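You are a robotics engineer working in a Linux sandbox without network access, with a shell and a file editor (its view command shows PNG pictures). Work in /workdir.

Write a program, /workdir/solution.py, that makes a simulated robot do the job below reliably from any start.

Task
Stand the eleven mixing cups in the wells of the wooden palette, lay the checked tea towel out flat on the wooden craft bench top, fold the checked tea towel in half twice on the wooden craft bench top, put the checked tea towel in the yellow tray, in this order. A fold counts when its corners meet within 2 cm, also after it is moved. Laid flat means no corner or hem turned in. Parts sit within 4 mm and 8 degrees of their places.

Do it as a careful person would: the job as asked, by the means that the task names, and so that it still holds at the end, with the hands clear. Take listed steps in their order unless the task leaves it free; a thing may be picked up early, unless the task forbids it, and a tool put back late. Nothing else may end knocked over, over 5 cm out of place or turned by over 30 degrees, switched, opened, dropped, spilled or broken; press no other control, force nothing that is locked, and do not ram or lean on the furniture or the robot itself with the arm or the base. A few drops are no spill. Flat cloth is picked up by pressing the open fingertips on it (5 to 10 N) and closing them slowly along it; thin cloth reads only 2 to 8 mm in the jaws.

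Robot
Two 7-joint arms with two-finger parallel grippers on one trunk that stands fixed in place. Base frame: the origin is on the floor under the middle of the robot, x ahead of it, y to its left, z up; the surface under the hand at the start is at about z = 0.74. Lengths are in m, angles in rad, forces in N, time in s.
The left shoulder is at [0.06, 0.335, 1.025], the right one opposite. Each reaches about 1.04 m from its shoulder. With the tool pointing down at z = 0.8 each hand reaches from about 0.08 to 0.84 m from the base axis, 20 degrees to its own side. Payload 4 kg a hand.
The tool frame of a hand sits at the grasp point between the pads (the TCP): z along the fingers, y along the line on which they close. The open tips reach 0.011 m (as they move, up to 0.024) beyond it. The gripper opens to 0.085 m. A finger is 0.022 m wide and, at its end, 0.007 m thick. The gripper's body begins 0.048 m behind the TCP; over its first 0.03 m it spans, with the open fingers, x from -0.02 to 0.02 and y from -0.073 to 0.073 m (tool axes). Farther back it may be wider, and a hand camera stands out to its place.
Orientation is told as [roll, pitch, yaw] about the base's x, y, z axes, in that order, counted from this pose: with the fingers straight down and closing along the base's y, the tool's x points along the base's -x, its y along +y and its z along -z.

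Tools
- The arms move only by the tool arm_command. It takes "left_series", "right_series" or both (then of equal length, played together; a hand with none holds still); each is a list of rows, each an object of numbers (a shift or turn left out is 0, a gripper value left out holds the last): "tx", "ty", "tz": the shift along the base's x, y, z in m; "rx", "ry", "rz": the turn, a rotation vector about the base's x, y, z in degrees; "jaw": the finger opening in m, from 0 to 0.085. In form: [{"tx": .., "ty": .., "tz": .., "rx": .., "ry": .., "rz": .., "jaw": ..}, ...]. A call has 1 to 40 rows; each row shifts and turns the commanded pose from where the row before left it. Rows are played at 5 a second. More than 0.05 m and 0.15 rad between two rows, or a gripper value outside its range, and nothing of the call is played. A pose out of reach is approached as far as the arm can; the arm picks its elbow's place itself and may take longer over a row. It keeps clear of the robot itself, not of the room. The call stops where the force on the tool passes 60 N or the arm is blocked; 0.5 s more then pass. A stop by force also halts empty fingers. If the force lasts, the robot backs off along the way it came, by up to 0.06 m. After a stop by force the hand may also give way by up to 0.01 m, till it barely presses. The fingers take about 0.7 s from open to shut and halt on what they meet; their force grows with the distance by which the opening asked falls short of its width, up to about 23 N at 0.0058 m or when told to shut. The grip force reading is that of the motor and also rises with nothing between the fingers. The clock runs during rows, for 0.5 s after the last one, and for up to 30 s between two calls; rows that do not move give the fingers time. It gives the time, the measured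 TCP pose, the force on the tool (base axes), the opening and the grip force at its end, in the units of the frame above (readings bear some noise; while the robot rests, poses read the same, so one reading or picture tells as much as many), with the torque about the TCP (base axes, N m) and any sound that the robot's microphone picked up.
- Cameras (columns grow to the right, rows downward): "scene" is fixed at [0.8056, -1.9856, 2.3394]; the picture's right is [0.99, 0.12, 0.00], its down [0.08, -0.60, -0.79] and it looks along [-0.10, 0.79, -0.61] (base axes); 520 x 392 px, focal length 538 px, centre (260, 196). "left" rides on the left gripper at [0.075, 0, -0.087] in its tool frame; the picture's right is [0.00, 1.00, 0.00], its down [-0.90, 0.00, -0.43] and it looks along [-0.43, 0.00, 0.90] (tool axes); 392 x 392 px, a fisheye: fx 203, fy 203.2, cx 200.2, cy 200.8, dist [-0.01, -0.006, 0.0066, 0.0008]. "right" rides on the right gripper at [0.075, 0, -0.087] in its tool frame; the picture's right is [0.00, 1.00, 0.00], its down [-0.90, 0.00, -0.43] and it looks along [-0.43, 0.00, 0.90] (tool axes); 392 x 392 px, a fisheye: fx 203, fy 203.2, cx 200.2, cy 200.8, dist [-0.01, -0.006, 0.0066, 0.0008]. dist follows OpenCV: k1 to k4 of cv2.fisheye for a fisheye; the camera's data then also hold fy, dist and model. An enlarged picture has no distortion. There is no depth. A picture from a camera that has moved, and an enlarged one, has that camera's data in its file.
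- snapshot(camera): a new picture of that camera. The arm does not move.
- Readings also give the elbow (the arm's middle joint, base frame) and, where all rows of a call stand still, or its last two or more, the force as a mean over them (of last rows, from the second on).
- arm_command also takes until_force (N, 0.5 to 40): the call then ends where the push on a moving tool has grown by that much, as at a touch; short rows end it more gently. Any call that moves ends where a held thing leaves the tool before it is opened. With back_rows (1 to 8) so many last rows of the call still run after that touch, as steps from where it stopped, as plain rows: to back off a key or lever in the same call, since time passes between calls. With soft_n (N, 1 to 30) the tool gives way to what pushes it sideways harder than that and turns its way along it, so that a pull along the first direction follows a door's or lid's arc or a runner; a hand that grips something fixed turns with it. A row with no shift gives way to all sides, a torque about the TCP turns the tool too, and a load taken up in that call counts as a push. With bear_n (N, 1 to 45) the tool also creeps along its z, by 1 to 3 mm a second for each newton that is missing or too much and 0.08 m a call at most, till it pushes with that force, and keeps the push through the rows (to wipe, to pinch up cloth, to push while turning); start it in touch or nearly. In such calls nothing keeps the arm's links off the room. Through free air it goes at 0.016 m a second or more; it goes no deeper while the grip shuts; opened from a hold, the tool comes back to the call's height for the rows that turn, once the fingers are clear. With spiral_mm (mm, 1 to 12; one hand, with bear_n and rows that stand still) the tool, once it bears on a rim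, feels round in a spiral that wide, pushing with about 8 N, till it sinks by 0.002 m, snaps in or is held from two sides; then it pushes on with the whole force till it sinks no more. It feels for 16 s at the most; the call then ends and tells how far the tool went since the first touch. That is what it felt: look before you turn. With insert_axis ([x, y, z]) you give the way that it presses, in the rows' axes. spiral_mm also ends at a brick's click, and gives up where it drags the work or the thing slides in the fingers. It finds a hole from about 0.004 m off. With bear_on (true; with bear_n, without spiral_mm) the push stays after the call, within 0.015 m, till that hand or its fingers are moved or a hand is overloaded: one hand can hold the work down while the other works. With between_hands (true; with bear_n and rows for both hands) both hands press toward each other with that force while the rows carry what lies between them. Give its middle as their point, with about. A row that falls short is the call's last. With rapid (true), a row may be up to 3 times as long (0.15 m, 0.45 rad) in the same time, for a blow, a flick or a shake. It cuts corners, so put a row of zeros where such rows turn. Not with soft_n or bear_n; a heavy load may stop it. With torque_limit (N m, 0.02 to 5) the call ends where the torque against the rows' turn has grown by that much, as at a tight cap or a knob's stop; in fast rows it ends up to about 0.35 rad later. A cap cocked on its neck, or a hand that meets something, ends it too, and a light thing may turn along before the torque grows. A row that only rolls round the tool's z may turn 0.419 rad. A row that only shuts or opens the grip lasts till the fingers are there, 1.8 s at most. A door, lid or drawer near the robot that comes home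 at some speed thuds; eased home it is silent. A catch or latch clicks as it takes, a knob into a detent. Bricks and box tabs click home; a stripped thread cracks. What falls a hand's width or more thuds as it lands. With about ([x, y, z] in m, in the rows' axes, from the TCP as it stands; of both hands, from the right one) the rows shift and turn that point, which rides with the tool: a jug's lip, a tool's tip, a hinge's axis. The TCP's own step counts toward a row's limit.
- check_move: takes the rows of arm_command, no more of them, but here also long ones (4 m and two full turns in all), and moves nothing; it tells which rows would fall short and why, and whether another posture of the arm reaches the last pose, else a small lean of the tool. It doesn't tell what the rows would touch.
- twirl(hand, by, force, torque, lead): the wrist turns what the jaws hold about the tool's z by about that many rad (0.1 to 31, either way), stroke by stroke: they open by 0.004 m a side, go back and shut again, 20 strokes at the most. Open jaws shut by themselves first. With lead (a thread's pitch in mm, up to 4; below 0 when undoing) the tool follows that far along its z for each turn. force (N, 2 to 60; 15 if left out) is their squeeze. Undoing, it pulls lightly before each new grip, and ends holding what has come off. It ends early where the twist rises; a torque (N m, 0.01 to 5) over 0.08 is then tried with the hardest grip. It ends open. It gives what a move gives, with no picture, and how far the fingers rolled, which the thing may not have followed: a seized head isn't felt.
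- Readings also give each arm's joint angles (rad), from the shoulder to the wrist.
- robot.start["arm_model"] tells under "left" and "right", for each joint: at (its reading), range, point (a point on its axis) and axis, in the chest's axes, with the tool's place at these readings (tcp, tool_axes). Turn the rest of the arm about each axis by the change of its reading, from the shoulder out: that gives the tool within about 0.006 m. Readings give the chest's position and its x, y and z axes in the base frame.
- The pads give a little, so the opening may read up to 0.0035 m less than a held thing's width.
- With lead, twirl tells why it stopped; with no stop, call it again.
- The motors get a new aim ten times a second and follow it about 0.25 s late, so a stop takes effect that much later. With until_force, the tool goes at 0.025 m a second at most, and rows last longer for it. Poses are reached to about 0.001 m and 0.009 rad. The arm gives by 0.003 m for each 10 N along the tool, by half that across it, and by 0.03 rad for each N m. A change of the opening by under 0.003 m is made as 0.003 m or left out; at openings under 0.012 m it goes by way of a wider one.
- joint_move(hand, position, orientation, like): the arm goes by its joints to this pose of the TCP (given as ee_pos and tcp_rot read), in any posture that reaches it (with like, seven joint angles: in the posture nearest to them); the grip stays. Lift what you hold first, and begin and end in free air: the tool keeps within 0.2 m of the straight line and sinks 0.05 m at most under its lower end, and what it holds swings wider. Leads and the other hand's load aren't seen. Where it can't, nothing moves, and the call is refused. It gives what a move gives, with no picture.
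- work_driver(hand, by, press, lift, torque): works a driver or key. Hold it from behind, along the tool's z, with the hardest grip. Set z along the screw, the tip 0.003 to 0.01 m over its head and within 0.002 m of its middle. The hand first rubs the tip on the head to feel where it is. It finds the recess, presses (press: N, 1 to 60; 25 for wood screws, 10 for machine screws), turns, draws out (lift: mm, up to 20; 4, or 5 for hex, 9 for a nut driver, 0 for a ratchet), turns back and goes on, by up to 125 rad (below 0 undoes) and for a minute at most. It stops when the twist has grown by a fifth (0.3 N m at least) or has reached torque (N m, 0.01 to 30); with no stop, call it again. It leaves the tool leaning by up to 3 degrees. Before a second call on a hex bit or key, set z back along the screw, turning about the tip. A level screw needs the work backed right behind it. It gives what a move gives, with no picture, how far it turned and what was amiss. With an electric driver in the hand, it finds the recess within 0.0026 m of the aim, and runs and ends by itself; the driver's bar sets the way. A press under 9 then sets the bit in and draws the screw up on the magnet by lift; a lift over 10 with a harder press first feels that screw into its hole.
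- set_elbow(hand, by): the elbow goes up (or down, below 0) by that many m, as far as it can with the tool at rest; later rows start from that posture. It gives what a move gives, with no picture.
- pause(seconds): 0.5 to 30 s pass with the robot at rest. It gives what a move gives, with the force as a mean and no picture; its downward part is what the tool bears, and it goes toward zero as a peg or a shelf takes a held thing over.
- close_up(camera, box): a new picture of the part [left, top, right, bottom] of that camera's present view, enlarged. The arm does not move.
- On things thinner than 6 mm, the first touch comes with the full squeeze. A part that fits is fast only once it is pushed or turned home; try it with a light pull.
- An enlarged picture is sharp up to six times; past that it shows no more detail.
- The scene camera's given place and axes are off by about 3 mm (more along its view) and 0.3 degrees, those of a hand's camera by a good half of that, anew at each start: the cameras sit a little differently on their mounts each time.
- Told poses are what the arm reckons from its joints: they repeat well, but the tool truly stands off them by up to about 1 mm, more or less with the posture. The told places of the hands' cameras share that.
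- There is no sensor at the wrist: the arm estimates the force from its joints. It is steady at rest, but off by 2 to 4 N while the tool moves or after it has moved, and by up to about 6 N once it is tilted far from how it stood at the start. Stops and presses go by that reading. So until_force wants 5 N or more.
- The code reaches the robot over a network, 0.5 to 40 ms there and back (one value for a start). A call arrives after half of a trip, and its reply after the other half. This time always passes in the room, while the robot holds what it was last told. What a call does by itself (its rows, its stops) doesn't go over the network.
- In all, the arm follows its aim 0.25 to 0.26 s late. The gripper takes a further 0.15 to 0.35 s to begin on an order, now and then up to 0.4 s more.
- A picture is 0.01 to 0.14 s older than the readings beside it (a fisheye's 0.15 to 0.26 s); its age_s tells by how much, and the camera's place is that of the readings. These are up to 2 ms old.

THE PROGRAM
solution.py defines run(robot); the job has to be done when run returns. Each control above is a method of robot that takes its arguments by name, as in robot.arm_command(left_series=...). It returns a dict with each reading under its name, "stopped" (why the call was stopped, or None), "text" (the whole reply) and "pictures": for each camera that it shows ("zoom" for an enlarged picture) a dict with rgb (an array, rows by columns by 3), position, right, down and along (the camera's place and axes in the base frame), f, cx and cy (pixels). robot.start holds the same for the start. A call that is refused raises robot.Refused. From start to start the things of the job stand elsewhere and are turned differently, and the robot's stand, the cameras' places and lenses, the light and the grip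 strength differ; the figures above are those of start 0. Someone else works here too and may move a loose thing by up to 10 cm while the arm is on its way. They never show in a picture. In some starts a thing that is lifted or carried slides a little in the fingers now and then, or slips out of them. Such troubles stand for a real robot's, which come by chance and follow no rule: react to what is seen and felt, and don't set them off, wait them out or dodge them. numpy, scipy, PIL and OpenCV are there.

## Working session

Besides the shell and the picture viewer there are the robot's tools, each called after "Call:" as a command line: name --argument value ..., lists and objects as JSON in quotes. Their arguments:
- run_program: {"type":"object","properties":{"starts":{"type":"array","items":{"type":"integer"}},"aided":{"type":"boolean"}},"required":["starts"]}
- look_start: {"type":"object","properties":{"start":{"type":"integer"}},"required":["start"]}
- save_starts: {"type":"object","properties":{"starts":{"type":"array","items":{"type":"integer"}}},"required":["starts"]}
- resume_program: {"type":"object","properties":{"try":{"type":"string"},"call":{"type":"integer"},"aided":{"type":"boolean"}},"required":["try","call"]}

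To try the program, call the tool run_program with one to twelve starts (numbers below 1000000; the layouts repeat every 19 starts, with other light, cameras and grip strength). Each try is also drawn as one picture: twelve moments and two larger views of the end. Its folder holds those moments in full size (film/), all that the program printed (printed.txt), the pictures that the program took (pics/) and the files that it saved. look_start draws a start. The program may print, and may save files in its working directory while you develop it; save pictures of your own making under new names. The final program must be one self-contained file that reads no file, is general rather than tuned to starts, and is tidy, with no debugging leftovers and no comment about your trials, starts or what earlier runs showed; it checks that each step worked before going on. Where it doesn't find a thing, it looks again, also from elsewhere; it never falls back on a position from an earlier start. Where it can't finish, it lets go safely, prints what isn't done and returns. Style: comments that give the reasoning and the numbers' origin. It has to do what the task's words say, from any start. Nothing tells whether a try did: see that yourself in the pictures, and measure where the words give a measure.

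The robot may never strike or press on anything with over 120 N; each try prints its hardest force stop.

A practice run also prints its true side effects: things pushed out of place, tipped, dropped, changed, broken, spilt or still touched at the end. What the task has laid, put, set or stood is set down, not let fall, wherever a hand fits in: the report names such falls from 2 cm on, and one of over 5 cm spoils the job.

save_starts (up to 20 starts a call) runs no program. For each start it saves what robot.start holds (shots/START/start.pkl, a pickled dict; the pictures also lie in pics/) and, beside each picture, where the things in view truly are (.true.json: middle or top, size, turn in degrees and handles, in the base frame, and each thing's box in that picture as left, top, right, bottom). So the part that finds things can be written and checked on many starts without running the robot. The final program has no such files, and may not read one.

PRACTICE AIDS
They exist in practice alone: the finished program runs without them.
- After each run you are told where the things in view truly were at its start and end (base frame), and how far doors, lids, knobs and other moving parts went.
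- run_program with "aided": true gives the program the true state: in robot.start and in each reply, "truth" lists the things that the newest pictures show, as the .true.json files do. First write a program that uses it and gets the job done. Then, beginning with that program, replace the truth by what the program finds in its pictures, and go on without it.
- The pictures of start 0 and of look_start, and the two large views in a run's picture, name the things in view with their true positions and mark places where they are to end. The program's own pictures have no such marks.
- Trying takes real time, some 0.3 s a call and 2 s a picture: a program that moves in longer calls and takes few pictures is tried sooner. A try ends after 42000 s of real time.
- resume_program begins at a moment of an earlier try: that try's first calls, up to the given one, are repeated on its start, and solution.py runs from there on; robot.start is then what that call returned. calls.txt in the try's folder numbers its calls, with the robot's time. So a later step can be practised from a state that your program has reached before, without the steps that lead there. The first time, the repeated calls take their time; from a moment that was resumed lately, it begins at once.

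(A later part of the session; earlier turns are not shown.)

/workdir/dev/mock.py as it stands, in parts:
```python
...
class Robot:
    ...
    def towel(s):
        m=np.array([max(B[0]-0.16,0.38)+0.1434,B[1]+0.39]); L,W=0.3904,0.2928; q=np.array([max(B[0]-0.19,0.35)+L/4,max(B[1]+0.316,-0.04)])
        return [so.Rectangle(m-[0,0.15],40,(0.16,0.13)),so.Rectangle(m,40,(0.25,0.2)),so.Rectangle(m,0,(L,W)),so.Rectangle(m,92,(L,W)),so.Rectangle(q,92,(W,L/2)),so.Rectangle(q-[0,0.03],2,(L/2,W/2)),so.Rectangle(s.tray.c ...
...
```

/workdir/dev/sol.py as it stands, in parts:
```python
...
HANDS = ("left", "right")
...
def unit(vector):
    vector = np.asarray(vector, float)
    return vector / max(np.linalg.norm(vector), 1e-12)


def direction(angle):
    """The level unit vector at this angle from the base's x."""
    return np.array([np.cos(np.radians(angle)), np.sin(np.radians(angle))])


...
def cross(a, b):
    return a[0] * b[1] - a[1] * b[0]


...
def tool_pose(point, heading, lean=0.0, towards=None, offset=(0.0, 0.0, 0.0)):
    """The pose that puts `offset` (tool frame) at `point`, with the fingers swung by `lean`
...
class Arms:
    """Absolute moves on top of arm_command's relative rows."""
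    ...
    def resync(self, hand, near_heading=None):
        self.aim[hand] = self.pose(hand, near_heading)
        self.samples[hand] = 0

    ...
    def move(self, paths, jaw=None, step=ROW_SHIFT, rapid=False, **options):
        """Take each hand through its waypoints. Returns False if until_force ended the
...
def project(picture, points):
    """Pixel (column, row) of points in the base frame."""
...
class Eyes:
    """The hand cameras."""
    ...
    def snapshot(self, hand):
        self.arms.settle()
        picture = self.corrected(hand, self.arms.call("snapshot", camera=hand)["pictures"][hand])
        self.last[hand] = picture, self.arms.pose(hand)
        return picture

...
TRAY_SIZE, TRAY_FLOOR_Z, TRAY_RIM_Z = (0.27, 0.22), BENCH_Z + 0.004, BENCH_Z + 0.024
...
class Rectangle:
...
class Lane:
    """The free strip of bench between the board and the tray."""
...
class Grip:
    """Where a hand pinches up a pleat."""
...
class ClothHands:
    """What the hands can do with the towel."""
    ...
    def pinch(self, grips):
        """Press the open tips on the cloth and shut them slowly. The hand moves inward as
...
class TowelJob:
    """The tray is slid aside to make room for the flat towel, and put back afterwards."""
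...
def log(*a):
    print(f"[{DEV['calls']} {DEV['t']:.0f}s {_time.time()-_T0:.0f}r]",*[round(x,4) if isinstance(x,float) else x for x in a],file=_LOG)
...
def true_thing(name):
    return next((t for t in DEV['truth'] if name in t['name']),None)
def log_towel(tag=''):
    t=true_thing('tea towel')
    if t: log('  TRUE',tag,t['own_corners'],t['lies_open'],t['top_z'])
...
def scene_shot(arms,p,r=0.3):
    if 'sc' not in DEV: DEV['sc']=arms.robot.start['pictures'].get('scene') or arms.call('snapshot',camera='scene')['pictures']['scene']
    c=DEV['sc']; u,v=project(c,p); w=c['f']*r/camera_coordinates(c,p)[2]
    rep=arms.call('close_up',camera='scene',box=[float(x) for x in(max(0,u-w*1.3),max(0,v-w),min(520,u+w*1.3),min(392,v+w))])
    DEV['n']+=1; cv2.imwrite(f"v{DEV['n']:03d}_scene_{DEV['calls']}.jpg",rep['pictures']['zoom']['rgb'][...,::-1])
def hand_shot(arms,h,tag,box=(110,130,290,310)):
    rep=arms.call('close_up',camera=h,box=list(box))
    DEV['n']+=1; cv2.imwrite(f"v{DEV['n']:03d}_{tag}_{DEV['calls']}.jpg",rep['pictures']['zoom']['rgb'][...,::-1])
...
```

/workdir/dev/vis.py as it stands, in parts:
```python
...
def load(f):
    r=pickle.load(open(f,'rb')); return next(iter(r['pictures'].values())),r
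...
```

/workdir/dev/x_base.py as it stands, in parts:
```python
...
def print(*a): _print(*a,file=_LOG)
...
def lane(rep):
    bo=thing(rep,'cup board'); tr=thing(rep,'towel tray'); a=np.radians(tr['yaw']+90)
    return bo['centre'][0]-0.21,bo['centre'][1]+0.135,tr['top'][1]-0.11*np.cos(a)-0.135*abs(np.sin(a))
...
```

View /workdir/view/m.jpg

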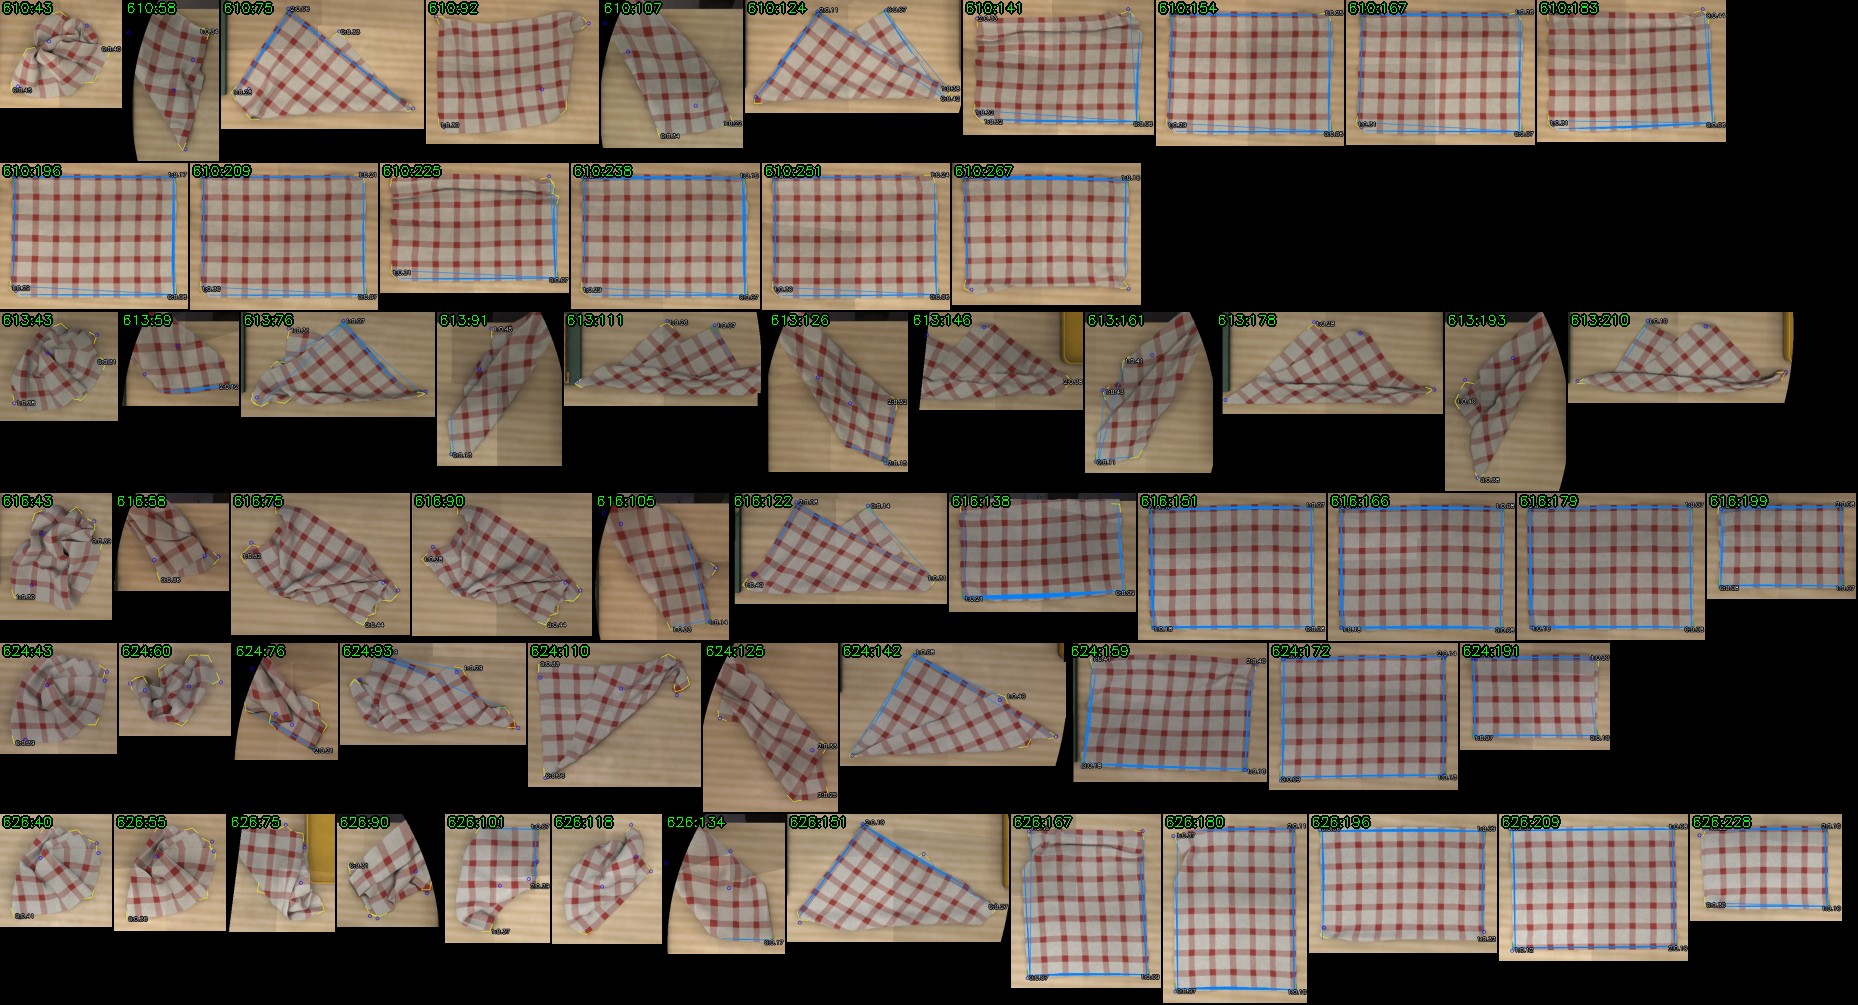

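```bash
cd /workdir && grep -E "TRUE|sides|== " runs/027_start610/log.txt | cut -c1-230 | head -70; cat dev/corners.py
```

```text
[43 52s 205r]   TRUE  [[0.572, -0.221, 0.741], [0.534, -0.131, 0.776], [0.591, -0.073, 0.741], [0.679, -0.295, 0.741]] 0.28 0.81
[43 52s 205r] == unravel 0
[50 75s 631r]   TRUE hang [[0.706, 0.093, 1.027], [0.816, 0.082, 0.879], [0.766, -0.028, 0.941], [0.77, 0.005, 1.178]] 0.12 1.25
[58 83s 824r]   TRUE  [[0.416, -0.202, 0.741], [0.629, -0.22, 0.763], [0.488, -0.248, 0.747], [0.351, -0.355, 0.816]] 0.31 0.894
[65 108s 1467r]   TRUE  [[0.317, -0.161, 0.927], [0.297, 0.105, 1.158], [0.35, -0.047, 0.975], [0.338, -0.292, 1.075]] 0.18 1.16
[66 113s 1590r]   TRUE laid [[0.477, -0.184, 0.741], [0.667, 0.102, 0.779], [0.534, -0.068, 0.741], [0.657, -0.272, 0.741]] 0.47 0.779
[75 120s 1685r]   TRUE  [[0.48, -0.197, 0.741], [0.718, 0.1, 0.758], [0.534, -0.076, 0.741], [0.671, -0.291, 0.741]] 0.53 0.778
[76 120s 1689r] == by hem 0.297 -1 [(0.055, 0.0), (0.04, 0.049)]
[82 138s 1867r]   TRUE  [[0.826, -0.28, 1.118], [0.833, 0.085, 1.155], [0.783, 0.018, 0.933], [0.811, -0.236, 0.885]] 0.18 1.161
[83 144s 1931r]   TRUE laid [[0.362, -0.272, 0.741], [0.387, 0.073, 0.77], [0.525, -0.02, 0.741], [0.615, -0.254, 0.741]] 0.7 0.783
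[92 150s 1969r]   TRUE  [[0.351, -0.273, 0.745], [0.368, 0.091, 0.741], [0.525, -0.02, 0.741], [0.615, -0.254, 0.741]] 0.71 0.784
[92 150s 1969r] == unravel 0
[99 168s 2113r]   TRUE hang [[0.74, 0.083, 1.033], [0.745, 0.159, 0.857], [0.785, 0.021, 0.928], [0.753, 0.028, 1.204]] 0.18 1.252
[107 175s 2214r]   TRUE  [[0.396, -0.279, 0.741], [0.57, -0.029, 0.743], [0.525, -0.118, 0.741], [0.329, -0.333, 0.839]] 0.41 0.88
[114 198s 2532r]   TRUE  [[0.312, -0.156, 0.961], [0.297, 0.165, 1.116], [0.328, -0.022, 0.947], [0.311, -0.322, 1.098]] 0.16 1.144
[115 202s 2595r]   TRUE laid [[0.504, -0.159, 0.741], [0.657, 0.153, 0.741], [0.5, -0.013, 0.741], [0.683, -0.317, 0.763]] 0.51 0.771
[124 210s 2644r]   TRUE  [[0.502, -0.173, 0.741], [0.686, 0.146, 0.743], [0.5, -0.01, 0.741], [0.706, -0.32, 0.754]] 0.54 0.765
[125 210s 2646r] == by hem 0.292 -1 [(0.055, 0.0), (0.04, 0.049)]
[131 228s 2793r]   TRUE  [[0.815, -0.29, 1.12], [0.818, 0.069, 1.114], [0.84, 0.082, 0.878], [0.828, -0.298, 0.889]] 0.09 1.143
[132 233s 2855r]   TRUE laid [[0.358, -0.29, 0.75], [0.36, 0.069, 0.741], [0.596, 0.091, 0.749], [0.577, -0.288, 0.741]] 0.82 0.758
[141 239s 2901r]   TRUE  [[0.346, -0.292, 0.749], [0.324, 0.068, 0.741], [0.597, 0.092, 0.749], [0.577, -0.287, 0.741]] 0.86 0.762
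[142 239s 2904r] == smooth 7.5 [0.0794 0.    ]
[154 252s 2976r]   TRUE  [[0.388, -0.287, 0.751], [0.385, 0.086, 0.741], [0.677, 0.094, 0.748], [0.661, -0.286, 0.741]] 0.98 0.755
[154 252s 2976r] sides 0.9894 [0.2687 0.2889 0.3756 0.3946] [0.19, 0.29, 0.06, 0.25]
[155 252s 2979r] == smooth 7.5 [0.06 0.  ]
[167 265s 3054r]   TRUE  [[0.448, -0.286, 0.751], [0.445, 0.087, 0.741], [0.736, 0.096, 0.748], [0.721, -0.285, 0.741]] 0.98 0.755
[167 265s 3054r] sides 0.9893 [0.2668 0.2899 0.374  0.3956] [0.18, 0.31, 0.07, 0.26]
[168 265s 3057r] == by hem 0.311 -1 [(0.04, 0.049), (0.04, 0.049)]
[174 285s 3285r]   TRUE laid [[0.351, -0.298, 0.754], [0.346, 0.071, 0.743], [0.601, 0.095, 0.747], [0.6, -0.288, 0.741]] 0.9 0.767
[183 291s 3320r]   TRUE  [[0.332, -0.3, 0.75], [0.325, 0.067, 0.741], [0.602, 0.095, 0.748], [0.601, -0.289, 0.741]] 0.93 0.758
[184 291s 3322r] == smooth 7.5 [0.0754 0.    ]
[196 304s 3395r]   TRUE  [[0.387, -0.292, 0.749], [0.386, 0.093, 0.745], [0.678, 0.096, 0.748], [0.663, -0.285, 0.741]] 0.98 0.753
[196 304s 3395r] sides 1.0025 [0.271  0.2912 0.3889 0.398 ] [0.15, 0.29, 0.06, 0.17]
[197 304s 3397r] == smooth 8.0 [-0.06   -0.0092]
[209 316s 3470r]   TRUE  [[0.33, -0.299, 0.748], [0.327, 0.084, 0.742], [0.62, 0.092, 0.747], [0.606, -0.29, 0.741]] 1.0 0.752
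[209 316s 3470r] sides 1.0033 [0.2725 0.2917 0.3835 0.3974] [0.15, 0.3, 0.07, 0.21]
[210 316s 3472r] == by hem 0.317 -1 [(0.04, 0.049), (0.04, 0.049)]
[216 336s 3695r]   TRUE laid [[0.358, -0.303, 0.741], [0.354, 0.074, 0.741], [0.592, 0.092, 0.748], [0.58, -0.29, 0.741]] 0.83 0.759
[225 343s 3777r]   TRUE  [[0.346, -0.305, 0.741], [0.346, 0.073, 0.741], [0.593, 0.092, 0.748], [0.58, -0.29, 0.741]] 0.85 0.766
[226 343s 3781r] == smooth 7.5 [0.0837 0.    ]
[238 356s 3885r]   TRUE  [[0.389, -0.3, 0.741], [0.386, 0.085, 0.744], [0.676, 0.093, 0.748], [0.662, -0.289, 0.741]] 0.98 0.75
[238 356s 3885r] sides 1.0054 [0.2708 0.2903 0.3872 0.3982] [0.14, 0.29, 0.07, 0.15]
[239 356s 3888r] == smooth 8.0 [-0.06   -0.0012]
[251 369s 3988r]   TRUE  [[0.33, -0.3, 0.741], [0.326, 0.084, 0.741], [0.62, 0.096, 0.747], [0.607, -0.286, 0.741]] 1.0 0.75
[251 369s 3988r] sides 1.0066 [0.2711 0.2914 0.3807 0.398 ] [0.13, 0.3, 0.06, 0.24]
[252 369s 3991r] == by hem 0.297 1 [(0.04, 0.049), (0.04, 0.049)]
[258 388s 4232r]   TRUE laid [[0.45, -0.312, 0.741], [0.452, 0.081, 0.742], [0.705, 0.082, 0.742], [0.698, -0.297, 0.748]] 0.87 0.771
[267 394s 4278r]   TRUE  [[0.45, -0.312, 0.741], [0.452, 0.081, 0.742], [0.718, 0.084, 0.744], [0.72, -0.29, 0.741]] 0.9 0.765
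# dev/corners.py RUNDIR:k[:first] ... -> one row of close views of true corner k through the looks
import sys; sys.path.insert(0,'/workdir/dev')
from sol import *
import pickle,glob
rows=[]
for a in sys.argv[1:]:
    r,k,*n=a.split(':'); row=[]
    for f in sorted(glob.glob(f'/workdir/runs/{r}/d*_towel.pkl'))[int(n[0]) if n else 2:][:9]:
        d=pickle.load(open(f,'rb')); t=[t for t in d['truth'] if 'tea' in t['name']][0]; c=np.array(t['own_corners'][int(k)])
        P=[dict(p,cast=p.get('cast',(0,0))) for p in d['pictures']]
        v=TopView(P,c[:2]-0.06,c[:2]+0.06,0.742,0.00075); im=v.rgb[:160,:160,::-1].copy(); cv2.circle(im,(80,80),3,(255,0,0),1)
        cv2.putText(im,glob.glob(f.replace('/d0','/v0')[:-4]+'*')[0].split('_')[-1][:-4]+f' z{c[2]:.3f}',(2,12),0,0.45,(0,255,0),1); row.append(im)
    rows.append(np.hstack(row+[row[0]*0]*(9-len(row))))
cv2.imwrite('/workdir/view/m.jpg',np.vstack(rows))
```

```bash
cd /workdir && python3 dev/corners.py 027_start610:3 027_start610:1 027_start624:3 027_start624:0 027_start616:3
```

```text
(no output)
```

View /workdir/view/m.jpg

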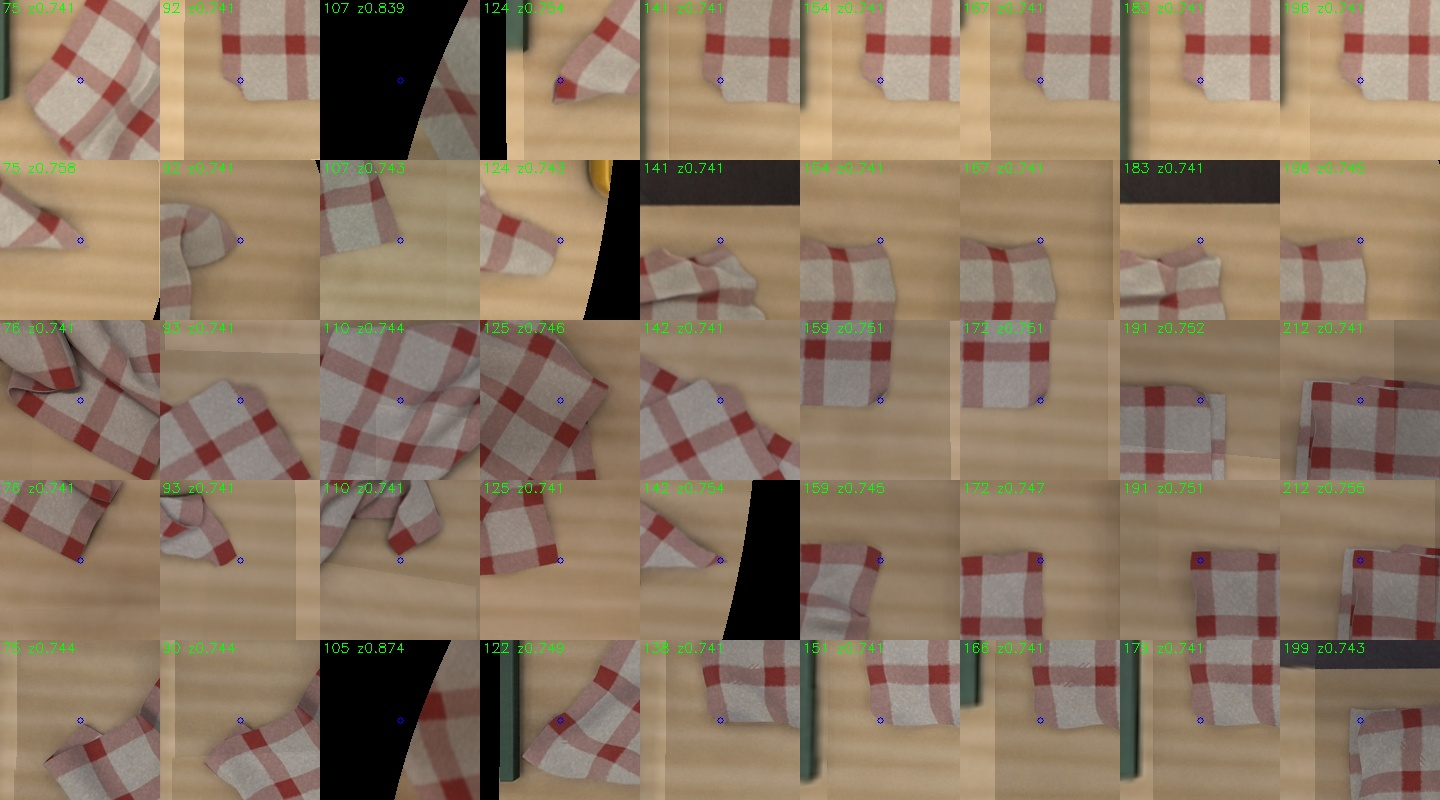

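```bash
cd /workdir && python3 dev/creases.py 010 012 016 026 2>&1 | awk '{print $2%19, $0}' | sort -n | cut -c1-175; python3 dev/corners.py 027_start610:3:0 026_start572:3:0 027_start624:3:0 027_start616:3:0 026_start581:1:0 026_start581:3:0
```

```text
0 010 0    0.11 z 5 h29 h35             | 0.09 z 2 u40 h73             | 0.06 z 1                     | 0.10 z 5 u12 h34            
0 016 513  0.13 z 0 h32                 | 0.10 z 1 u32 t36             | 0.08 z 0 u53 h33             | 0.13 z 0 u13 h30            
0 026 570  0.13 z 0 h33                 | 0.07 z 0 u73 h61             | 0.05 z 0                     | 0.08 z 0 u69                
1 010 1    0.10 z 3 h25                 | 0.10 z 0 u45 t39             | 0.05 z 0 u69                 | 0.08 z 0 u23                
1 012 39   0.18 z 0 h26 h41             | 0.14 z 0 u7 t13              | 0.05 z 0                     | 0.13 z 9 u17 h32            
2 010 2    0.13 z 0 h33                 | 0.13 z 3 u40 h50             | 0.06 z 0                     | 0.11 z 5 u19                
2 012 21   0.10 z 0 h22 h36             | 0.13 z10 u30 h43 h15         | 0.08 z 0 h24                 | 0.20 z 0 u19 h30            
2 026 572    -      u65 u55             |   -                          |   -      u48 u71 u22 u25     |   -      u59                
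3 010 3    0.15 z 0 h34 h13 h18         | 0.29 z 0 u36 t39 h22 h24 h22 | 0.22 z 0 h22                 | 0.11 z 3 u17                
3 026 573    -      u63                 |   -      u40                 |   -      u17 u55             |   -      u63 u59            
4 010 4    0.09 z 0 h37                 | 0.09 z 0 u36 t34             | 0.09 z 0 h28 h38             | 0.24 z 0 u28 h23 h27        
4 012 61     -      u43 h35             |   -      u39 h35 h25         |   -      u43 t34 h34         |   -      u28 h28            
4 016 346  0.10 z 3 h32                 | 0.11 z 0 u40 h31             | 0.06 z 0                     | 0.07 z 5 u31                
4 026 574  0.14 z 0 h33 h31             | 0.13 z 3 u73 t53             | 0.08 z 5 u29                 | 0.10 z 0 h32                
5 010 5    0.14 z 0 h35                 | 0.11 z 0 u39 t40             | 0.08 z 0 h38 h27             | 0.15 z 0 u44 h38 h31        
5 012 81   0.12 z 1 h29                 | 0.09 z 0 u39 t36             | 0.10 z 3 h32                 | 0.16 z 4 u43 h32            
6 012 101  0.10 z 0 u42 h18             | 0.18 z 0 h20 h15             | 0.50 z 0 u47 h64 h20 h19     | 0.50 z 0 h16 h18            
6 026 576    -      u73 u73 u74         |   -                          |   -      u50 t51             |   -      u40 u31 h34        
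7 010 7    0.08 z 1 h39 h36             | 0.08 z 0 u26 h35 h34         | 0.09 z 0 h26 h36             | 0.22 z 0 u24 h5 h14         
7 016 311  0.11 z 0 h33                 | 0.07 z 0 u41 t42             | 0.10 z 0 h33                 | 0.11 z 3 u25 h31            
8 010 8      -      h33 h32 h29         |   -      u34 t46             |   -                          |   -      u17 h28 h31        
8 016 331  0.11 z 0 h35 h32 h33 h34     | 0.16 z 0 u24 t36 h34 h34 h35 | 0.06 z 0 h32                 | 0.38 z18 u19 h18            
8 026 578  0.11 z 0 h36                 | 0.10 z 0 u61 h28             | 0.07 z 0                     | 0.08 z 1 u48                
9 010 9    0.14 z 0 h41 h31             | 0.09 z 0 u40 h60 h32         | 0.08 z 3 h31 h31             | 0.07 z 0 u24 h29 h34        
9 012 123  0.20 z 1 h26 h27 h38         | 0.24 z 0 u30 h58 h18 h3      | 0.05 z 0 h32                 | 0.09 z 7 u26 h30            
10 010 10   0.50 z10 h35                 | 0.08 z 5 u40 h60             | 0.11 z 0 h75 h52 h35         | 0.07 z 9 u23 h28 h29 h28    
10 026 580    -      u62 h50             |   -      u67 u71 h31         |   -      u70 u50 h42         |   -                         
11 010 11   0.11 z 0 h33                 | 0.08 z 0 u44 t35             | 0.07 z 0 h31 h31             | 0.13 z 6 u28 h21 h17        
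11 012 144  0.22 z 0 h23 h20             | 0.21 z 0 u42 u19 t26         | 0.06 z 0 u74                 | 0.19 z 1 u26 u46 h21        
11 016 372  0.12 z 0 u60 h33 h33         | 0.50 z 0 u37 u42 t24         | 0.16 z 1 u29 u19 t51 t39     | 0.08 z 0 u31 u44 h31 h31    
11 026 581  0.14 z 0 h35 h33 h35 h34     | 0.14 z 1 u72 t52 h33 h35 h35 | 0.08 z 0 u74 h35             | 0.31 z 0 h30                
12 010 12     -      h30 h23 h33         |   -      u29 t22 h52 h15     |   -      h33                 |   -      u27 h34            
12 016 392  0.10 z 0 h34                 | 0.12 z 4 u41 h44             | 0.05 z 0                     | 0.07 z 5 u25                
13 012 165    -      h32 h25 u38         |   -      u40 h35             |   -      u39                 |   -      u27 h31            
13 016 412  0.12 z 0 h33 h34             | 0.19 z 6 u12 t26 t30         | 0.06 z 0                     | 0.09 z 0 u26                
13 026 583    -      u74 u24 u51         |   -      u31 u11             |   -      u42                 |   -      u62 u67            
14 012 185  0.08 z 0 h33                 | 0.16 z 0 u40 h53             | 0.07 z 0                     | 0.09 z10 u15                
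14 016 432  0.12 z 0 h33 h31 h31 h32     | 0.07 z 0 u41 t36 h32 h33 h32 | 0.09 z 0 h35 h33             | 0.35 z 0 u15 h28 h29        
15 012 205    -      h22 h24 h32         |   -      u41 t27 h42 h49     |   -                          |   -      u12                
15 016 452    -      u41 u43 u36         |   -      u67                 |   -      u26 u39             |   -      u65                
15 026 585    -      u62 u50 u22 u66 u18 |   -                          |   -      u34 u59             |   -      u63 u56 u59 u34 u69
16 012 225  0.14 z 9 h23                 | 0.14 z 6 u33 t25             | 0.06 z 0                     | 0.09 z 0 u18                
16 016 472  0.07 z 0                     | 0.12 z 0 u41 h33             | 0.10 z 0 h33 h31             | 0.20 z 0 u20 t43            
17 012 245    -                          |   -      u41 u41 h22         |   -      h22                 |   -      u18                
17 016 492  0.13 z 0 h34                 | 0.16 z 1 u42 t42             | 0.05 z 0                     | 0.10 z 9 u20                
17 026 587    -      u71 u65             |   -      u62 u70 u15         |   -      u48 u28             |   -      u53                
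18 016 512  0.10 z 0 h34                 | 0.10 z 2 u38 u41 h62         | 0.08 z 0                     | 0.11 z 6 u34 u43            
18 026 588    -                          |   -                          |   -                          |   -                         
```

View /workdir/view/m.jpg

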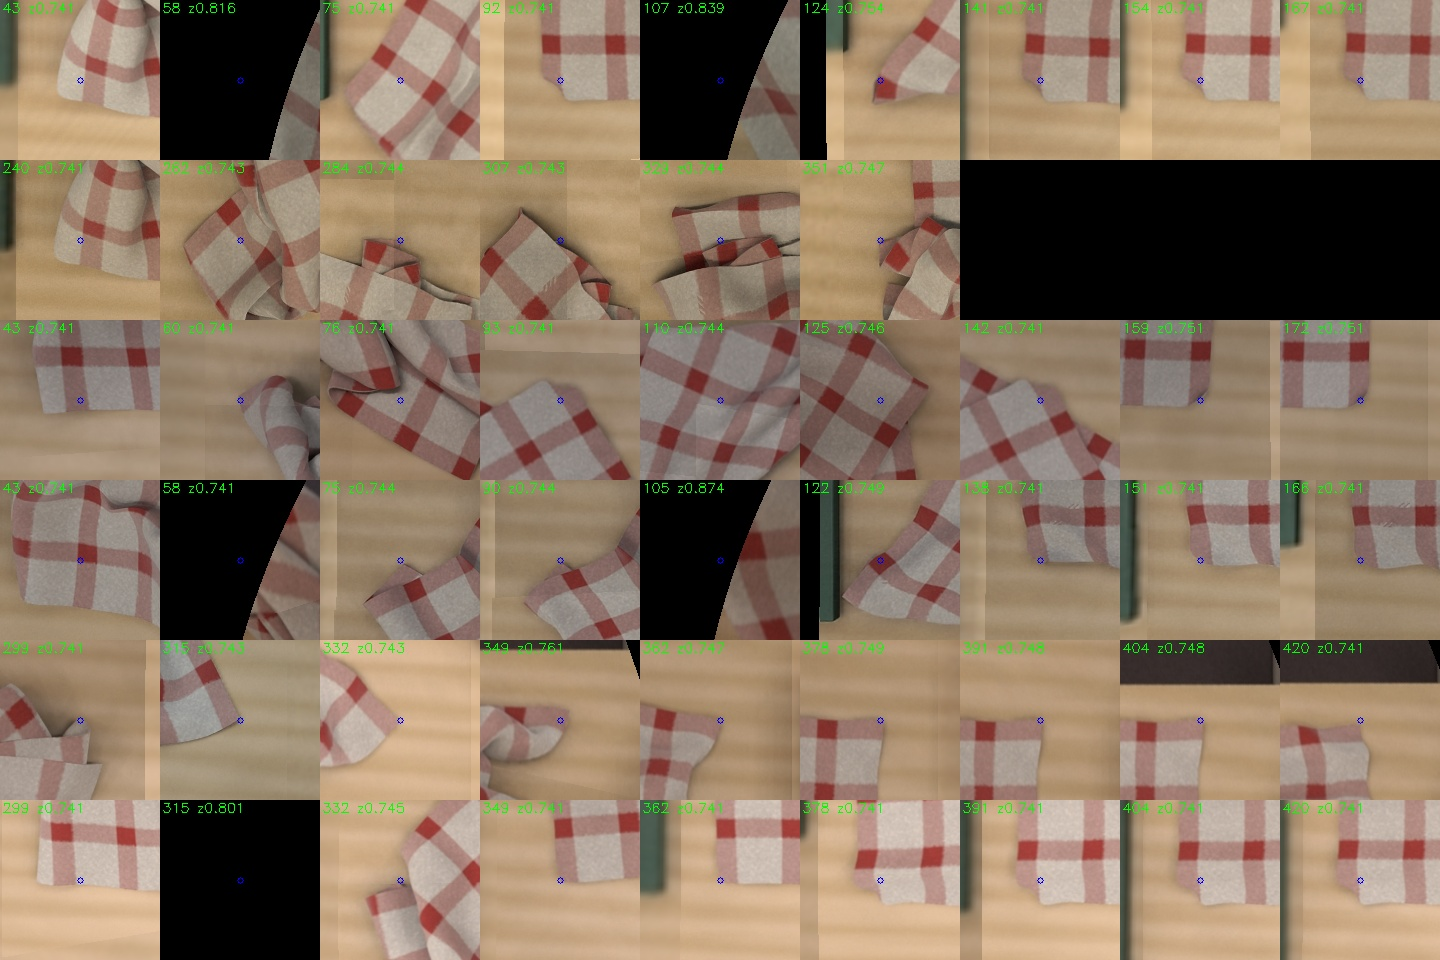

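```bash
cd /workdir && grep -h VARIANT runs/027_start610/log.txt | head -3; cat > dev/tips.py <<'E'
# offset of each true corner from where the other three put it, in flat looks
import sys,glob,numpy as np
np.set_printoptions(linewidth=200,suppress=True,legacy='1.25')
for d in sorted(sum((glob.glob(f'/workdir/runs/{r}_start*') for r in sys.argv[1:]),[])):
    out={}
    for l in open(d+'/log.txt'):
        b=l.split('] ',1)[-1].strip()
        if b.startswith('TRUE  '):
            C=np.array(eval(b[b.index('[['):b.index(']]')+2])); o=float(b.split()[-2])
            if o<0.96: continue
            side=np.sign(np.cross(C[1]-C[0],C[3]-C[0])[2])
            for k,(a,c) in {1:(0,2),3:(2,0)}.items():
                dl=390-np.linalg.norm((C[k]-C[a])[:2])*1000; ds=293-np.linalg.norm((C[k]-C[c])[:2])*1000; z=(C[k,2]-.741)*1000
                out.setdefault(k,[]).append((int(side),round(dl),round(ds),round(z)))
    for k,v in out.items():
        if min(v[-1][1:3])>4 or v[-1][3]>6: print(d[-12:],k,v[-7:])
E
python3 dev/tips.py 010 012 016 026 027
```

```text
[65 108s 1467r]   VARIANT lay 0
[82 138s 1867r]   VARIANT lay 0
[92 150s 1969r]   VARIANT tipw 0.055
/010_start10 3 [(-1, 0, 13, 9), (-1, 0, 13, 9), (-1, 2, 11, 9), (-1, -3, 6, 9), (-1, -3, 6, 9), (-1, -2, 5, 9)]
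s/010_start3 3 [(-1, 7, 5, 3)]
s/010_start7 3 [(-1, 16, 13, 0), (-1, 7, 17, 0), (-1, 5, 15, 0), (-1, 10, 12, 0)]
012_start101 1 [(-1, 10, 5, 0), (-1, 8, 7, 0), (-1, 5, 14, 0)]
012_start101 3 [(-1, 27, 34, 1), (-1, 19, 40, 0), (-1, 35, 41, 0)]
012_start123 1 [(-1, 1, 1, 0), (-1, 13, 27, 0), (-1, 10, 27, 0)]
012_start123 3 [(-1, 54, 33, 2), (-1, -2, 33, 6), (-1, -2, 5, 7)]
012_start144 1 [(-1, 18, 15, 0)]
012_start144 3 [(-1, 5, 10, 1)]
012_start185 3 [(-1, -1, 4, 10)]
/012_start21 1 [(-1, 1, 10, 13), (-1, 1, 10, 13), (-1, 2, 10, 10), (-1, 3, 8, 10)]
/012_start39 3 [(-1, -1, 3, 9)]
016_start331 3 [(-1, 11, 14, 18), (-1, 12, 16, 18), (-1, 12, 17, 18), (-1, 11, 14, 18), (-1, 10, 68, 18), (-1, 10, 14, 18), (-1, 10, 13, 18)]
016_start346 1 [(-1, -2, 0, 0), (-1, 19, 28, 0)]
016_start346 3 [(-1, -7, -1, 5), (-1, 10, 16, 15)]
016_start372 1 [(1, 23, 63, 0)]
016_start412 1 [(-1, 24, 14, 1), (-1, 8, 9, 8), (-1, 6, 5, 6)]
016_start432 3 [(-1, 17, 10, 0), (-1, 12, 17, 0), (-1, 13, 17, 0), (-1, 12, 17, 0), (-1, 11, 19, 0), (-1, 8, 16, 0), (-1, 10, 16, 0)]
016_start492 3 [(-1, 4, 2, 9)]
026_start581 3 [(-1, 16, 22, 0), (-1, 10, 16, 0), (-1, 10, 17, 0), (-1, 8, 17, 0), (-1, 7, 15, 0), (-1, 8, 19, 0), (-1, 7, 15, 0)]
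027_start610 3 [(-1, 10, 20, 0), (-1, 9, 20, 0), (-1, 9, 17, 0), (-1, 8, 17, 0), (-1, 8, 20, 0), (-1, 8, 16, 0)]
027_start624 3 [(1, 3, 9, 10)]
```

```bash
cd /workdir && cat src/p2*; cat dev/y5.py dev/build.py dev/ed.py; grep -E "^\[(4[0-3]|3[0-9]) " runs/027_start610/log.txt | cut -c1-200; head -12 runs/027_start610/log.txt | cut -c1-200
```

```text
# ----------------------------------------------------------------------------------------
# Cameras and top views
# ----------------------------------------------------------------------------------------

WOOD_COLOUR = np.array([0.10, 0.18])  # the bench's redness and yellowness, if grey has none


def camera_coordinates(picture, points):
    offset = np.asarray(points, float) - picture["position"]
    return offset @ picture["right"], offset @ picture["down"], offset @ picture["along"]


def project(picture, points):
    """Pixel (column, row) of points in the base frame."""
    x, y, z = camera_coordinates(picture, points)
    if picture.get("model") == "fisheye":
        radius = np.hypot(x, y) + 1e-12
        angle = np.arctan2(radius, z)
        scale = angle * np.polyval([*picture["dist"][::-1], 1.0], angle ** 2) / radius
    else:
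        scale = 1.0 / np.maximum(z, 1e-6)
    return np.stack([picture["cx"] + picture["f"] * x * scale,
                     picture["cy"] + picture.get("fy", picture["f"]) * y * scale], axis=-1)


def along_ray(eye, points, z):
    """Where the lines of sight to these points pass a height."""
    return eye + (points - eye) * (eye[2] - z) / (eye[2] - points[..., 2:])


def colours(rgb, cast, blur=0.8):
    """Redness log(R/G), yellowness log(G/B) and log brightness. Ratios are the same in sun
    and shade, and a camera's colour cast only adds a constant to them."""
    logs = np.log(cv2.GaussianBlur(rgb.astype(np.float32), (0, 0), blur) + 4.0)
    ratios = -np.diff(logs) - np.float32(cast)
    return ratios[..., 0], ratios[..., 1], logs.max(axis=-1)


def disc(radius):
    size = 2 * max(1, round(radius)) + 1
    return cv2.getStructuringElement(cv2.MORPH_ELLIPSE, (size, size))


def opened(mask, radius):
    return cv2.morphologyEx(mask.astype(np.uint8), cv2.MORPH_OPEN, disc(radius)) > 0


def closed(mask, radius):
    return cv2.morphologyEx(mask.astype(np.uint8), cv2.MORPH_CLOSE, disc(radius)) > 0


def largest_part(mask, weight=None):
    """The connected part of a mask that is biggest, or that holds most of `weight`."""
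    labels, count = ndimage.label(mask)
    sizes = ndimage.sum(mask if weight is None else weight, labels, range(1, count + 1))
    return labels == 1 + np.argmax(sizes) if count else mask


class TopView:
    """Hand camera pictures projected onto a level plane: rows run along x, columns along y.
    Where pictures overlap, the later one wins."""

    def __init__(self, pictures, low, high, z, cell):
        self.low, self.z, self.cell = np.asarray(low, float), z, cell
        self.eye = np.asarray(pictures[-1]["position"])
        axes = [np.arange(a, b, cell) for a, b in zip(low, high)]
        self.xy = np.stack(np.meshgrid(*axes, indexing="ij"), axis=-1)
        points = at_height(self.xy, z)
        self.rgb = np.zeros(points.shape, np.uint8)
        self.seen = np.zeros(points.shape[:2], bool)
        for picture in pictures:
            pixels = project(picture, points).astype(np.float32)
            x, y, along = camera_coordinates(picture, points)
            # The hand's own fingers begin 7 degrees below the lens axis, and the fisheye's
            # image circle ends 59 degrees from it.
            good = (y < 0.12 * along) & (np.hypot(x, y) < 1.65 * along)
            good &= np.all((pixels >= 0) & (pixels <= picture["rgb"].shape[0] - 1), axis=-1)
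            self.rgb[good] = cv2.remap(picture["rgb"], pixels, None, cv2.INTER_LINEAR)[good]
            self.seen |= good
        self.redness, self.yellowness, self.brightness = colours(self.rgb, pictures[-1]["cast"])

    def sample(self, layer, xy):
        """A layer's values at points of the plane."""
        index = np.moveaxis((np.asarray(xy) - self.low) / self.cell, -1, 0)
        return ndimage.map_coordinates(layer, index, output=float, order=1, mode="nearest")

    def outline(self, mask):
        """The longest outline in a mask, counter-clockwise, a point for each cell."""
        contours, _ = cv2.findContours(mask.astype(np.uint8), cv2.RETR_EXTERNAL,
                                       cv2.CHAIN_APPROX_NONE)
        return self.low + self.cell * max(contours, key=len)[:, 0, ::-1]

    def area(self, mask):
        return np.count_nonzero(mask) * self.cell ** 2

    def at_level(self, xy, z):
        """Where something that shows at a point of this plane is, if its height is z."""
        return along_ray(self.eye, at_height(xy, self.z), z)[..., :2]


class Eyes:
    """The hand cameras."""

    def __init__(self, arms):
        self.arms = arms
        self.mount_error = {hand: np.zeros(3) for hand in HANDS}  # in the tool frame
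        self.cast = {hand: np.zeros(2) for hand in HANDS}
        self.last = {}  # each camera's last snapshot, and the pose that it was taken at

    def balance(self, hand):
        """Find the colour cast, of up to 0.1, while the hand looks down on the bench: most of
        what is a little red and yellow there is the bench itself."""
        x, y = self.arms.pose(hand)[:2]
        view = TopView([self.snapshot(hand)], (x - 0.05, y - 0.4), (x + 0.4, y + 0.4), BENCH_Z, 0.004)
        warm = view.seen & (view.redness > 0) & (view.yellowness > 0.1) & (view.yellowness < 0.45)
        self.cast[hand] += np.median([view.redness[warm], view.yellowness[warm]], axis=1) - WOOD_COLOUR
        log('cast', hand, self.cast[hand])  # DEV

    def corrected(self, hand, picture):
        error = tool_axes(self.arms.pose(hand)) @ self.mount_error[hand]
        return dict(picture, position=np.asarray(picture["position"]) - error, cast=self.cast[hand])

    def snapshot(self, hand):
        self.arms.settle()
        picture = self.corrected(hand, self.arms.call("snapshot", camera=hand)["pictures"][hand])
        self.last[hand] = picture, self.arms.pose(hand)
        return picture

    def close_up(self, hand, low, high, z):
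        """An enlarged picture of a level rectangle. The camera rides on the tool, so any
        earlier snapshot tells where in the present view that lies."""
        self.arms.settle()
        (picture, then), now = self.last[hand], self.arms.pose(hand)
        corners = at_height(list(itertools.product(*zip(low, high))), z)
        in_tool = (corners - now[:3]) @ tool_axes(now)
        pixels = project(picture, then[:3] + in_tool @ tool_axes(then).T)
        size = picture["rgb"].shape[0]
        first = np.clip(pixels.min(axis=0), 0, size - 20)
        last = np.clip(pixels.max(axis=0), first + 20, size)
        reply = self.arms.call("close_up", camera=hand, box=[*first.tolist(), *last.tolist()])
        return self.corrected(hand, reply["pictures"]["zoom"])

    def tiles(self, hand, low, high, z, count=2):
        """Close-ups that cover a level rectangle in count x count parts."""
        size = np.subtract(high, low) / count
        return [self.close_up(hand, low + size * tile, low + size * tile + size, z)
                for tile in itertools.product(range(count), repeat=2)]


def viewing_pose(hand, xy, height, heading=0.0):
    """The pose with the camera this high above a point of the bench. With the fingers down
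    it sees 31 degrees to either side along the heading, and far more across it."""
    return reaching_pose(hand, at_height(xy, BENCH_Z + height), heading, CAMERA_IN_TOOL)


def resting_pose(hand, heading=0.0):
    """Out of the other hand's way and sight."""
    return tool_pose([0.42, 0.34 if hand == "left" else -0.42, 1.03], heading)

# resume experiments on start 81
def run(robot):
    global _T0
    import traceback
    _T0=_time.time()
    eyes=Eyes(Arms(robot)); arms=eyes.arms
    if 'mock' in _os.getcwd():
        for h in HANDS: arms.go_home(h)
        robot.stage=3; robot.tray.centre=np.array([0.5,0.3572])
    for h in HANDS: arms.resync(h,-90*SIDE[h]*0.5); eyes.snapshot(h)
    job=TowelJob.__new__(TowelJob); job.eyes=eyes
    job.lane=Lane(0.297,-0.294,Rectangle(np.array([0.5,0.3572]),12.8,TRAY_SIZE)); hands=job.hands=ClothHands(eyes,job.lane)
    job.tray_home=Rectangle(np.array([0.5018,0.2236]),13.0,TRAY_SIZE)
    try:
        recover(hands,False); view=hands.look()
        if view.share>0.8: view=fold_once(hands,view)
        if view.share>0.4: view=fold_again(hands,view)
        if CARRY: job.put_away(view)
    except Trouble as t: log('TROUBLE',t)
    except Exception: log('CRASH',traceback.format_exc())
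CARRY=True
import sys,glob
parts=[open(f).read().strip('\n') for f in sorted(glob.glob('/workdir/src/p*.py'))]
s='\n\n\n'.join(parts)+'\n'
if sys.argv[1:]==['final']:
    s=''.join(l for l in s.splitlines(True) if not l.rstrip().endswith('# DEV'))
else:
    open('/workdir/dev/sol.py','w').write(s+open('/workdir/dev/hooks.py').read().replace("open('log.txt','a',buffering=1)","__import__('sys').stdout"))
    s+=open('/workdir/dev/hooks.py').read()+''.join(open(f).read() for f in sys.argv[1:])
compile(s,'solution.py','exec')
open('/workdir/solution.py','w').write(s)
def sub(f,*pairs):
    import glob
    f=glob.glob('/workdir/src/'+f+'*')[0] if not f.startswith('dev') else '/workdir/'+f; s=open(f).read()
    for a,b in zip(pairs[::2],pairs[1::2]):
        if isinstance(a,tuple):
            assert s.count(a[0])==1,(f,a[0],s.count(a[0])); i=s.index(a[0]); j=s.index(a[1],i+1) if a[1] else len(s); s=s[:i]+b+s[j:]
        else:
            assert s.count(a)==1,(f,a,s.count(a)); s=s.replace(a,b)
    open(f,'w').write(s)
[36 48s 183r] yellow tray Rectangle(centre=array([0.5197, 0.2776]), angle=0.0, size=(0.267, 0.21599998474121093))
[43 52s 205r] look [([0.591, -0.075], 0, 0.4), ([0.688, -0.311], 0, 0.45)] hems []
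[43 52s 205r]   TRUE  [[0.572, -0.221, 0.741], [0.534, -0.131, 0.776], [0.591, -0.073, 0.741], [0.679, -0.295, 0.741]] 0.28 0.81
[43 52s 205r] == unravel 0
[3 10s 33r] cast right [0.0605 0.088 ]
[6 19s 65r] cast left [0.0163 0.0667]
[10 22s 78r] green board Rectangle(centre=array([ 0.5115, -0.4778]), angle=0.0, size=(0.339, 0.2625))
[13 25s 89r] green board Rectangle(centre=array([ 0.5115, -0.4793]), angle=0.0, size=(0.339, 0.261))
[17 30s 110r] yellow tray Rectangle(centre=array([0.5194, 0.1863]), angle=8.365886688232422, size=(0.26703961181640623, 0.2176298828125))
[20 33s 119r] yellow tray Rectangle(centre=array([0.5197, 0.1855]), angle=8.27589225769043, size=(0.26780905151367185, 0.21806886291503907))
[24 35s 130r] yellow tray Rectangle(centre=array([0.5198, 0.1854]), angle=8.130102157592773, size=(0.26749853515625, 0.217859619140625))
[27 38s 140r] follow tray [-0.0011 -0.      0.0469]
[36 48s 183r] yellow tray Rectangle(centre=array([0.5197, 0.2776]), angle=0.0, size=(0.267, 0.21599998474121093))
[43 52s 205r] look [([0.591, -0.075], 0, 0.4), ([0.688, -0.311], 0, 0.45)] hems []
[43 52s 205r]   TRUE  [[0.572, -0.221, 0.741], [0.534, -0.131, 0.776], [0.591, -0.073, 0.741], [0.679, -0.295, 0.741]] 0.28 0.81
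[43 52s 205r] == unravel 0
```

```bash
cd /workdir && python3 -c "
import pickle,glob
d=pickle.load(open(sorted(glob.glob('runs/027_start610/d*towel.pkl'))[0],'rb')); print(d['edge_x'])
print([ (t['name'],t.get('centre')) for t in d['truth'] if 'mix' not in t['name']])"
cat > dev/y8.py <<'E'
# resume experiments on start 610 (flat, c3 tucked)
def setup(robot):
    global _T0
    _T0=_time.time()
    eyes=Eyes(Arms(robot)); arms=eyes.arms
    eyes.cast={'right':np.array([0.0605,0.088]),'left':np.array([0.0163,0.0667])}
    for h in HANDS: arms.resync(h,90); eyes.snapshot(h)
    job=TowelJob.__new__(TowelJob); job.eyes=eyes
    job.lane=Lane(EDGE,-0.349,Rectangle(np.array([0.5197,0.2776]),0,TRAY_SIZE)); job.hands=ClothHands(eyes,job.lane)
    job.tray_home=Rectangle(np.array([0.5198,0.1854]),8.2,TRAY_SIZE); job.tray_aside=job.lane.tray
    return job
def zoom_at(eyes,h,p,r,tag):
    pic=eyes.snapshot(h); p=p() if callable(p) else p; u,v=project(pic,p); w=max(203*r/np.linalg.norm(p-pic['position']),20)
    log('zoom',tag,p,u,v)
    if w<u<392-w and w<v<392-w: hand_shot(eyes.arms,h,tag,[float(x) for x in (u-w,v-w,u+w,v+w)])
def corner3():
    t=true_thing('tea towel')
    if t: DEV['c3']=np.array(t['own_corners'][3])
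    return DEV['c3']
def run(robot):
    import traceback
    try: experiment(setup(robot))
    except Exception: log('CRASH',traceback.format_exc())
E
cat > dev/e4.py <<'E'
EDGE=0.29
def experiment(job):
    hands=job.hands; eyes=job.eyes; arms=eyes.arms
    c=corner3(); d=unit([-1,1])
    arms.move({'right':tool_pose([c[0]-0.05,c[1]-0.05,0.80],45,20)},rapid=True)
    zoom_at(eyes,'right',c,0.03,'flat')
    g=Grip('right',c[:2]+0.075*d,direction(45),np.zeros(2),0.04,heading=45)
    hands.pinch([g])
    arms.move({'right':tool_pose([0.56,-0.18,0.93],45)})
    arms.move({'left':tool_pose([0.56,0.12,0.86],-90,50)})
    for hd in (45,90,135,170):
        arms.move({'right':tool_pose([0.56,-0.18,0.93],hd)})
        zoom_at(eyes,'left',corner3,0.04,'side'); zoom_at(eyes,'right',corner3,0.04,'own'); log_towel()
    scene_shot(arms,corner3(),0.12)
E
python3 dev/build.py dev/y8.py dev/e4.py
```

```text
0.29751837708830553
[('checked tea towel', [0.599, -0.192, 0.761]), ('wooden craft bench top', None), ('towel tray', None), ('yellow tray', [0.519, 0.277, 0.752])]
```

Call:
resume_program --try "027_start610" --call 154 --aided true

```text
start 610: the program ran to its end; ended at 273 s after 12 calls; force stops 0; side effects: towel tray was pushed out of place; cup towel is still touched; picture: runs/028_start610/film.png
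truly, at the start (base frame, m): mixing cup middle [0.368, -0.381, 0.764], turned -90.0 degrees; mixing cup middle [0.368, -0.447, 0.764], turned -90.0 degrees; mixing cup middle [0.336, -0.522, 0.764], turned 130.0 degrees; mixing cup middle [0.368, -0.579, 0.764], turned -90.0 degrees; mixing cup middle [0.424, -0.414, 0.764], turned -90.0 degrees; mixing cup middle [0.424, -0.48, 0.764], turned -90.0 degrees; mixing cup middle [0.424, -0.546, 0.764], turned -90.0 degrees; mixing cup middle [0.427, -0.349, 0.764], turned -12.0 degrees; mixing cup middle [0.48, -0.447, 0.764], turned -90.0 degrees; mixing cup middle [0.48, -0.513, 0.764], turned -90.0 degrees; mixing cup middle [0.474, -0.596, 0.764], turned -4.0 degrees; checked tea towel middle [0.599, -0.192, 0.761], its own corners [[0.572, -0.221, 0.741], [0.534, -0.131, 0.776], [0.591, -0.073, 0.741], [0.679, -0.295, 0.741]], 28% lying open; wooden craft bench top top [0.695, -0.155, 0.74], turned -90.0 degrees; towel tray top [0.519, 0.185, 0.744], turned -82.0 degrees; cup board middle [0.51, -0.48, 0.748], turned -90.0 degrees; wooden palette middle [0.6, -0.48, 0.758], turned -90.0 degrees
truly, at the end (base frame, m): mixing cup middle [0.368, -0.381, 0.764], turned -90.0 degrees; mixing cup middle [0.368, -0.579, 0.764], turned -90.0 degrees; mixing cup middle [0.424, -0.546, 0.764], turned -90.0 degrees; mixing cup middle [0.48, -0.447, 0.764], turned -90.0 degrees; mixing cup middle [0.48, -0.513, 0.764], turned -90.0 degrees; mixing cup middle [0.474, -0.596, 0.764], turned -4.0 degrees; checked tea towel middle [0.53, -0.1, 0.789], its own corners [[0.512, -0.271, 0.741], [0.397, 0.067, 0.741], [0.69, 0.048, 0.747], [0.565, -0.183, 0.836]], 64% lying open; wooden craft bench top top [0.695, -0.155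, 0.74], turned -90.0 degrees; towel tray top [0.519, 0.277, 0.744], turned -90.0 degrees; yellow tray middle [0.519, 0.277, 0.752], turned -90.0 degrees; wooden palette middle [0.6, -0.48, 0.758], turned -90.0 degrees; cup board middle [0.51, -0.48, 0.748], turned -90.0 degrees
```

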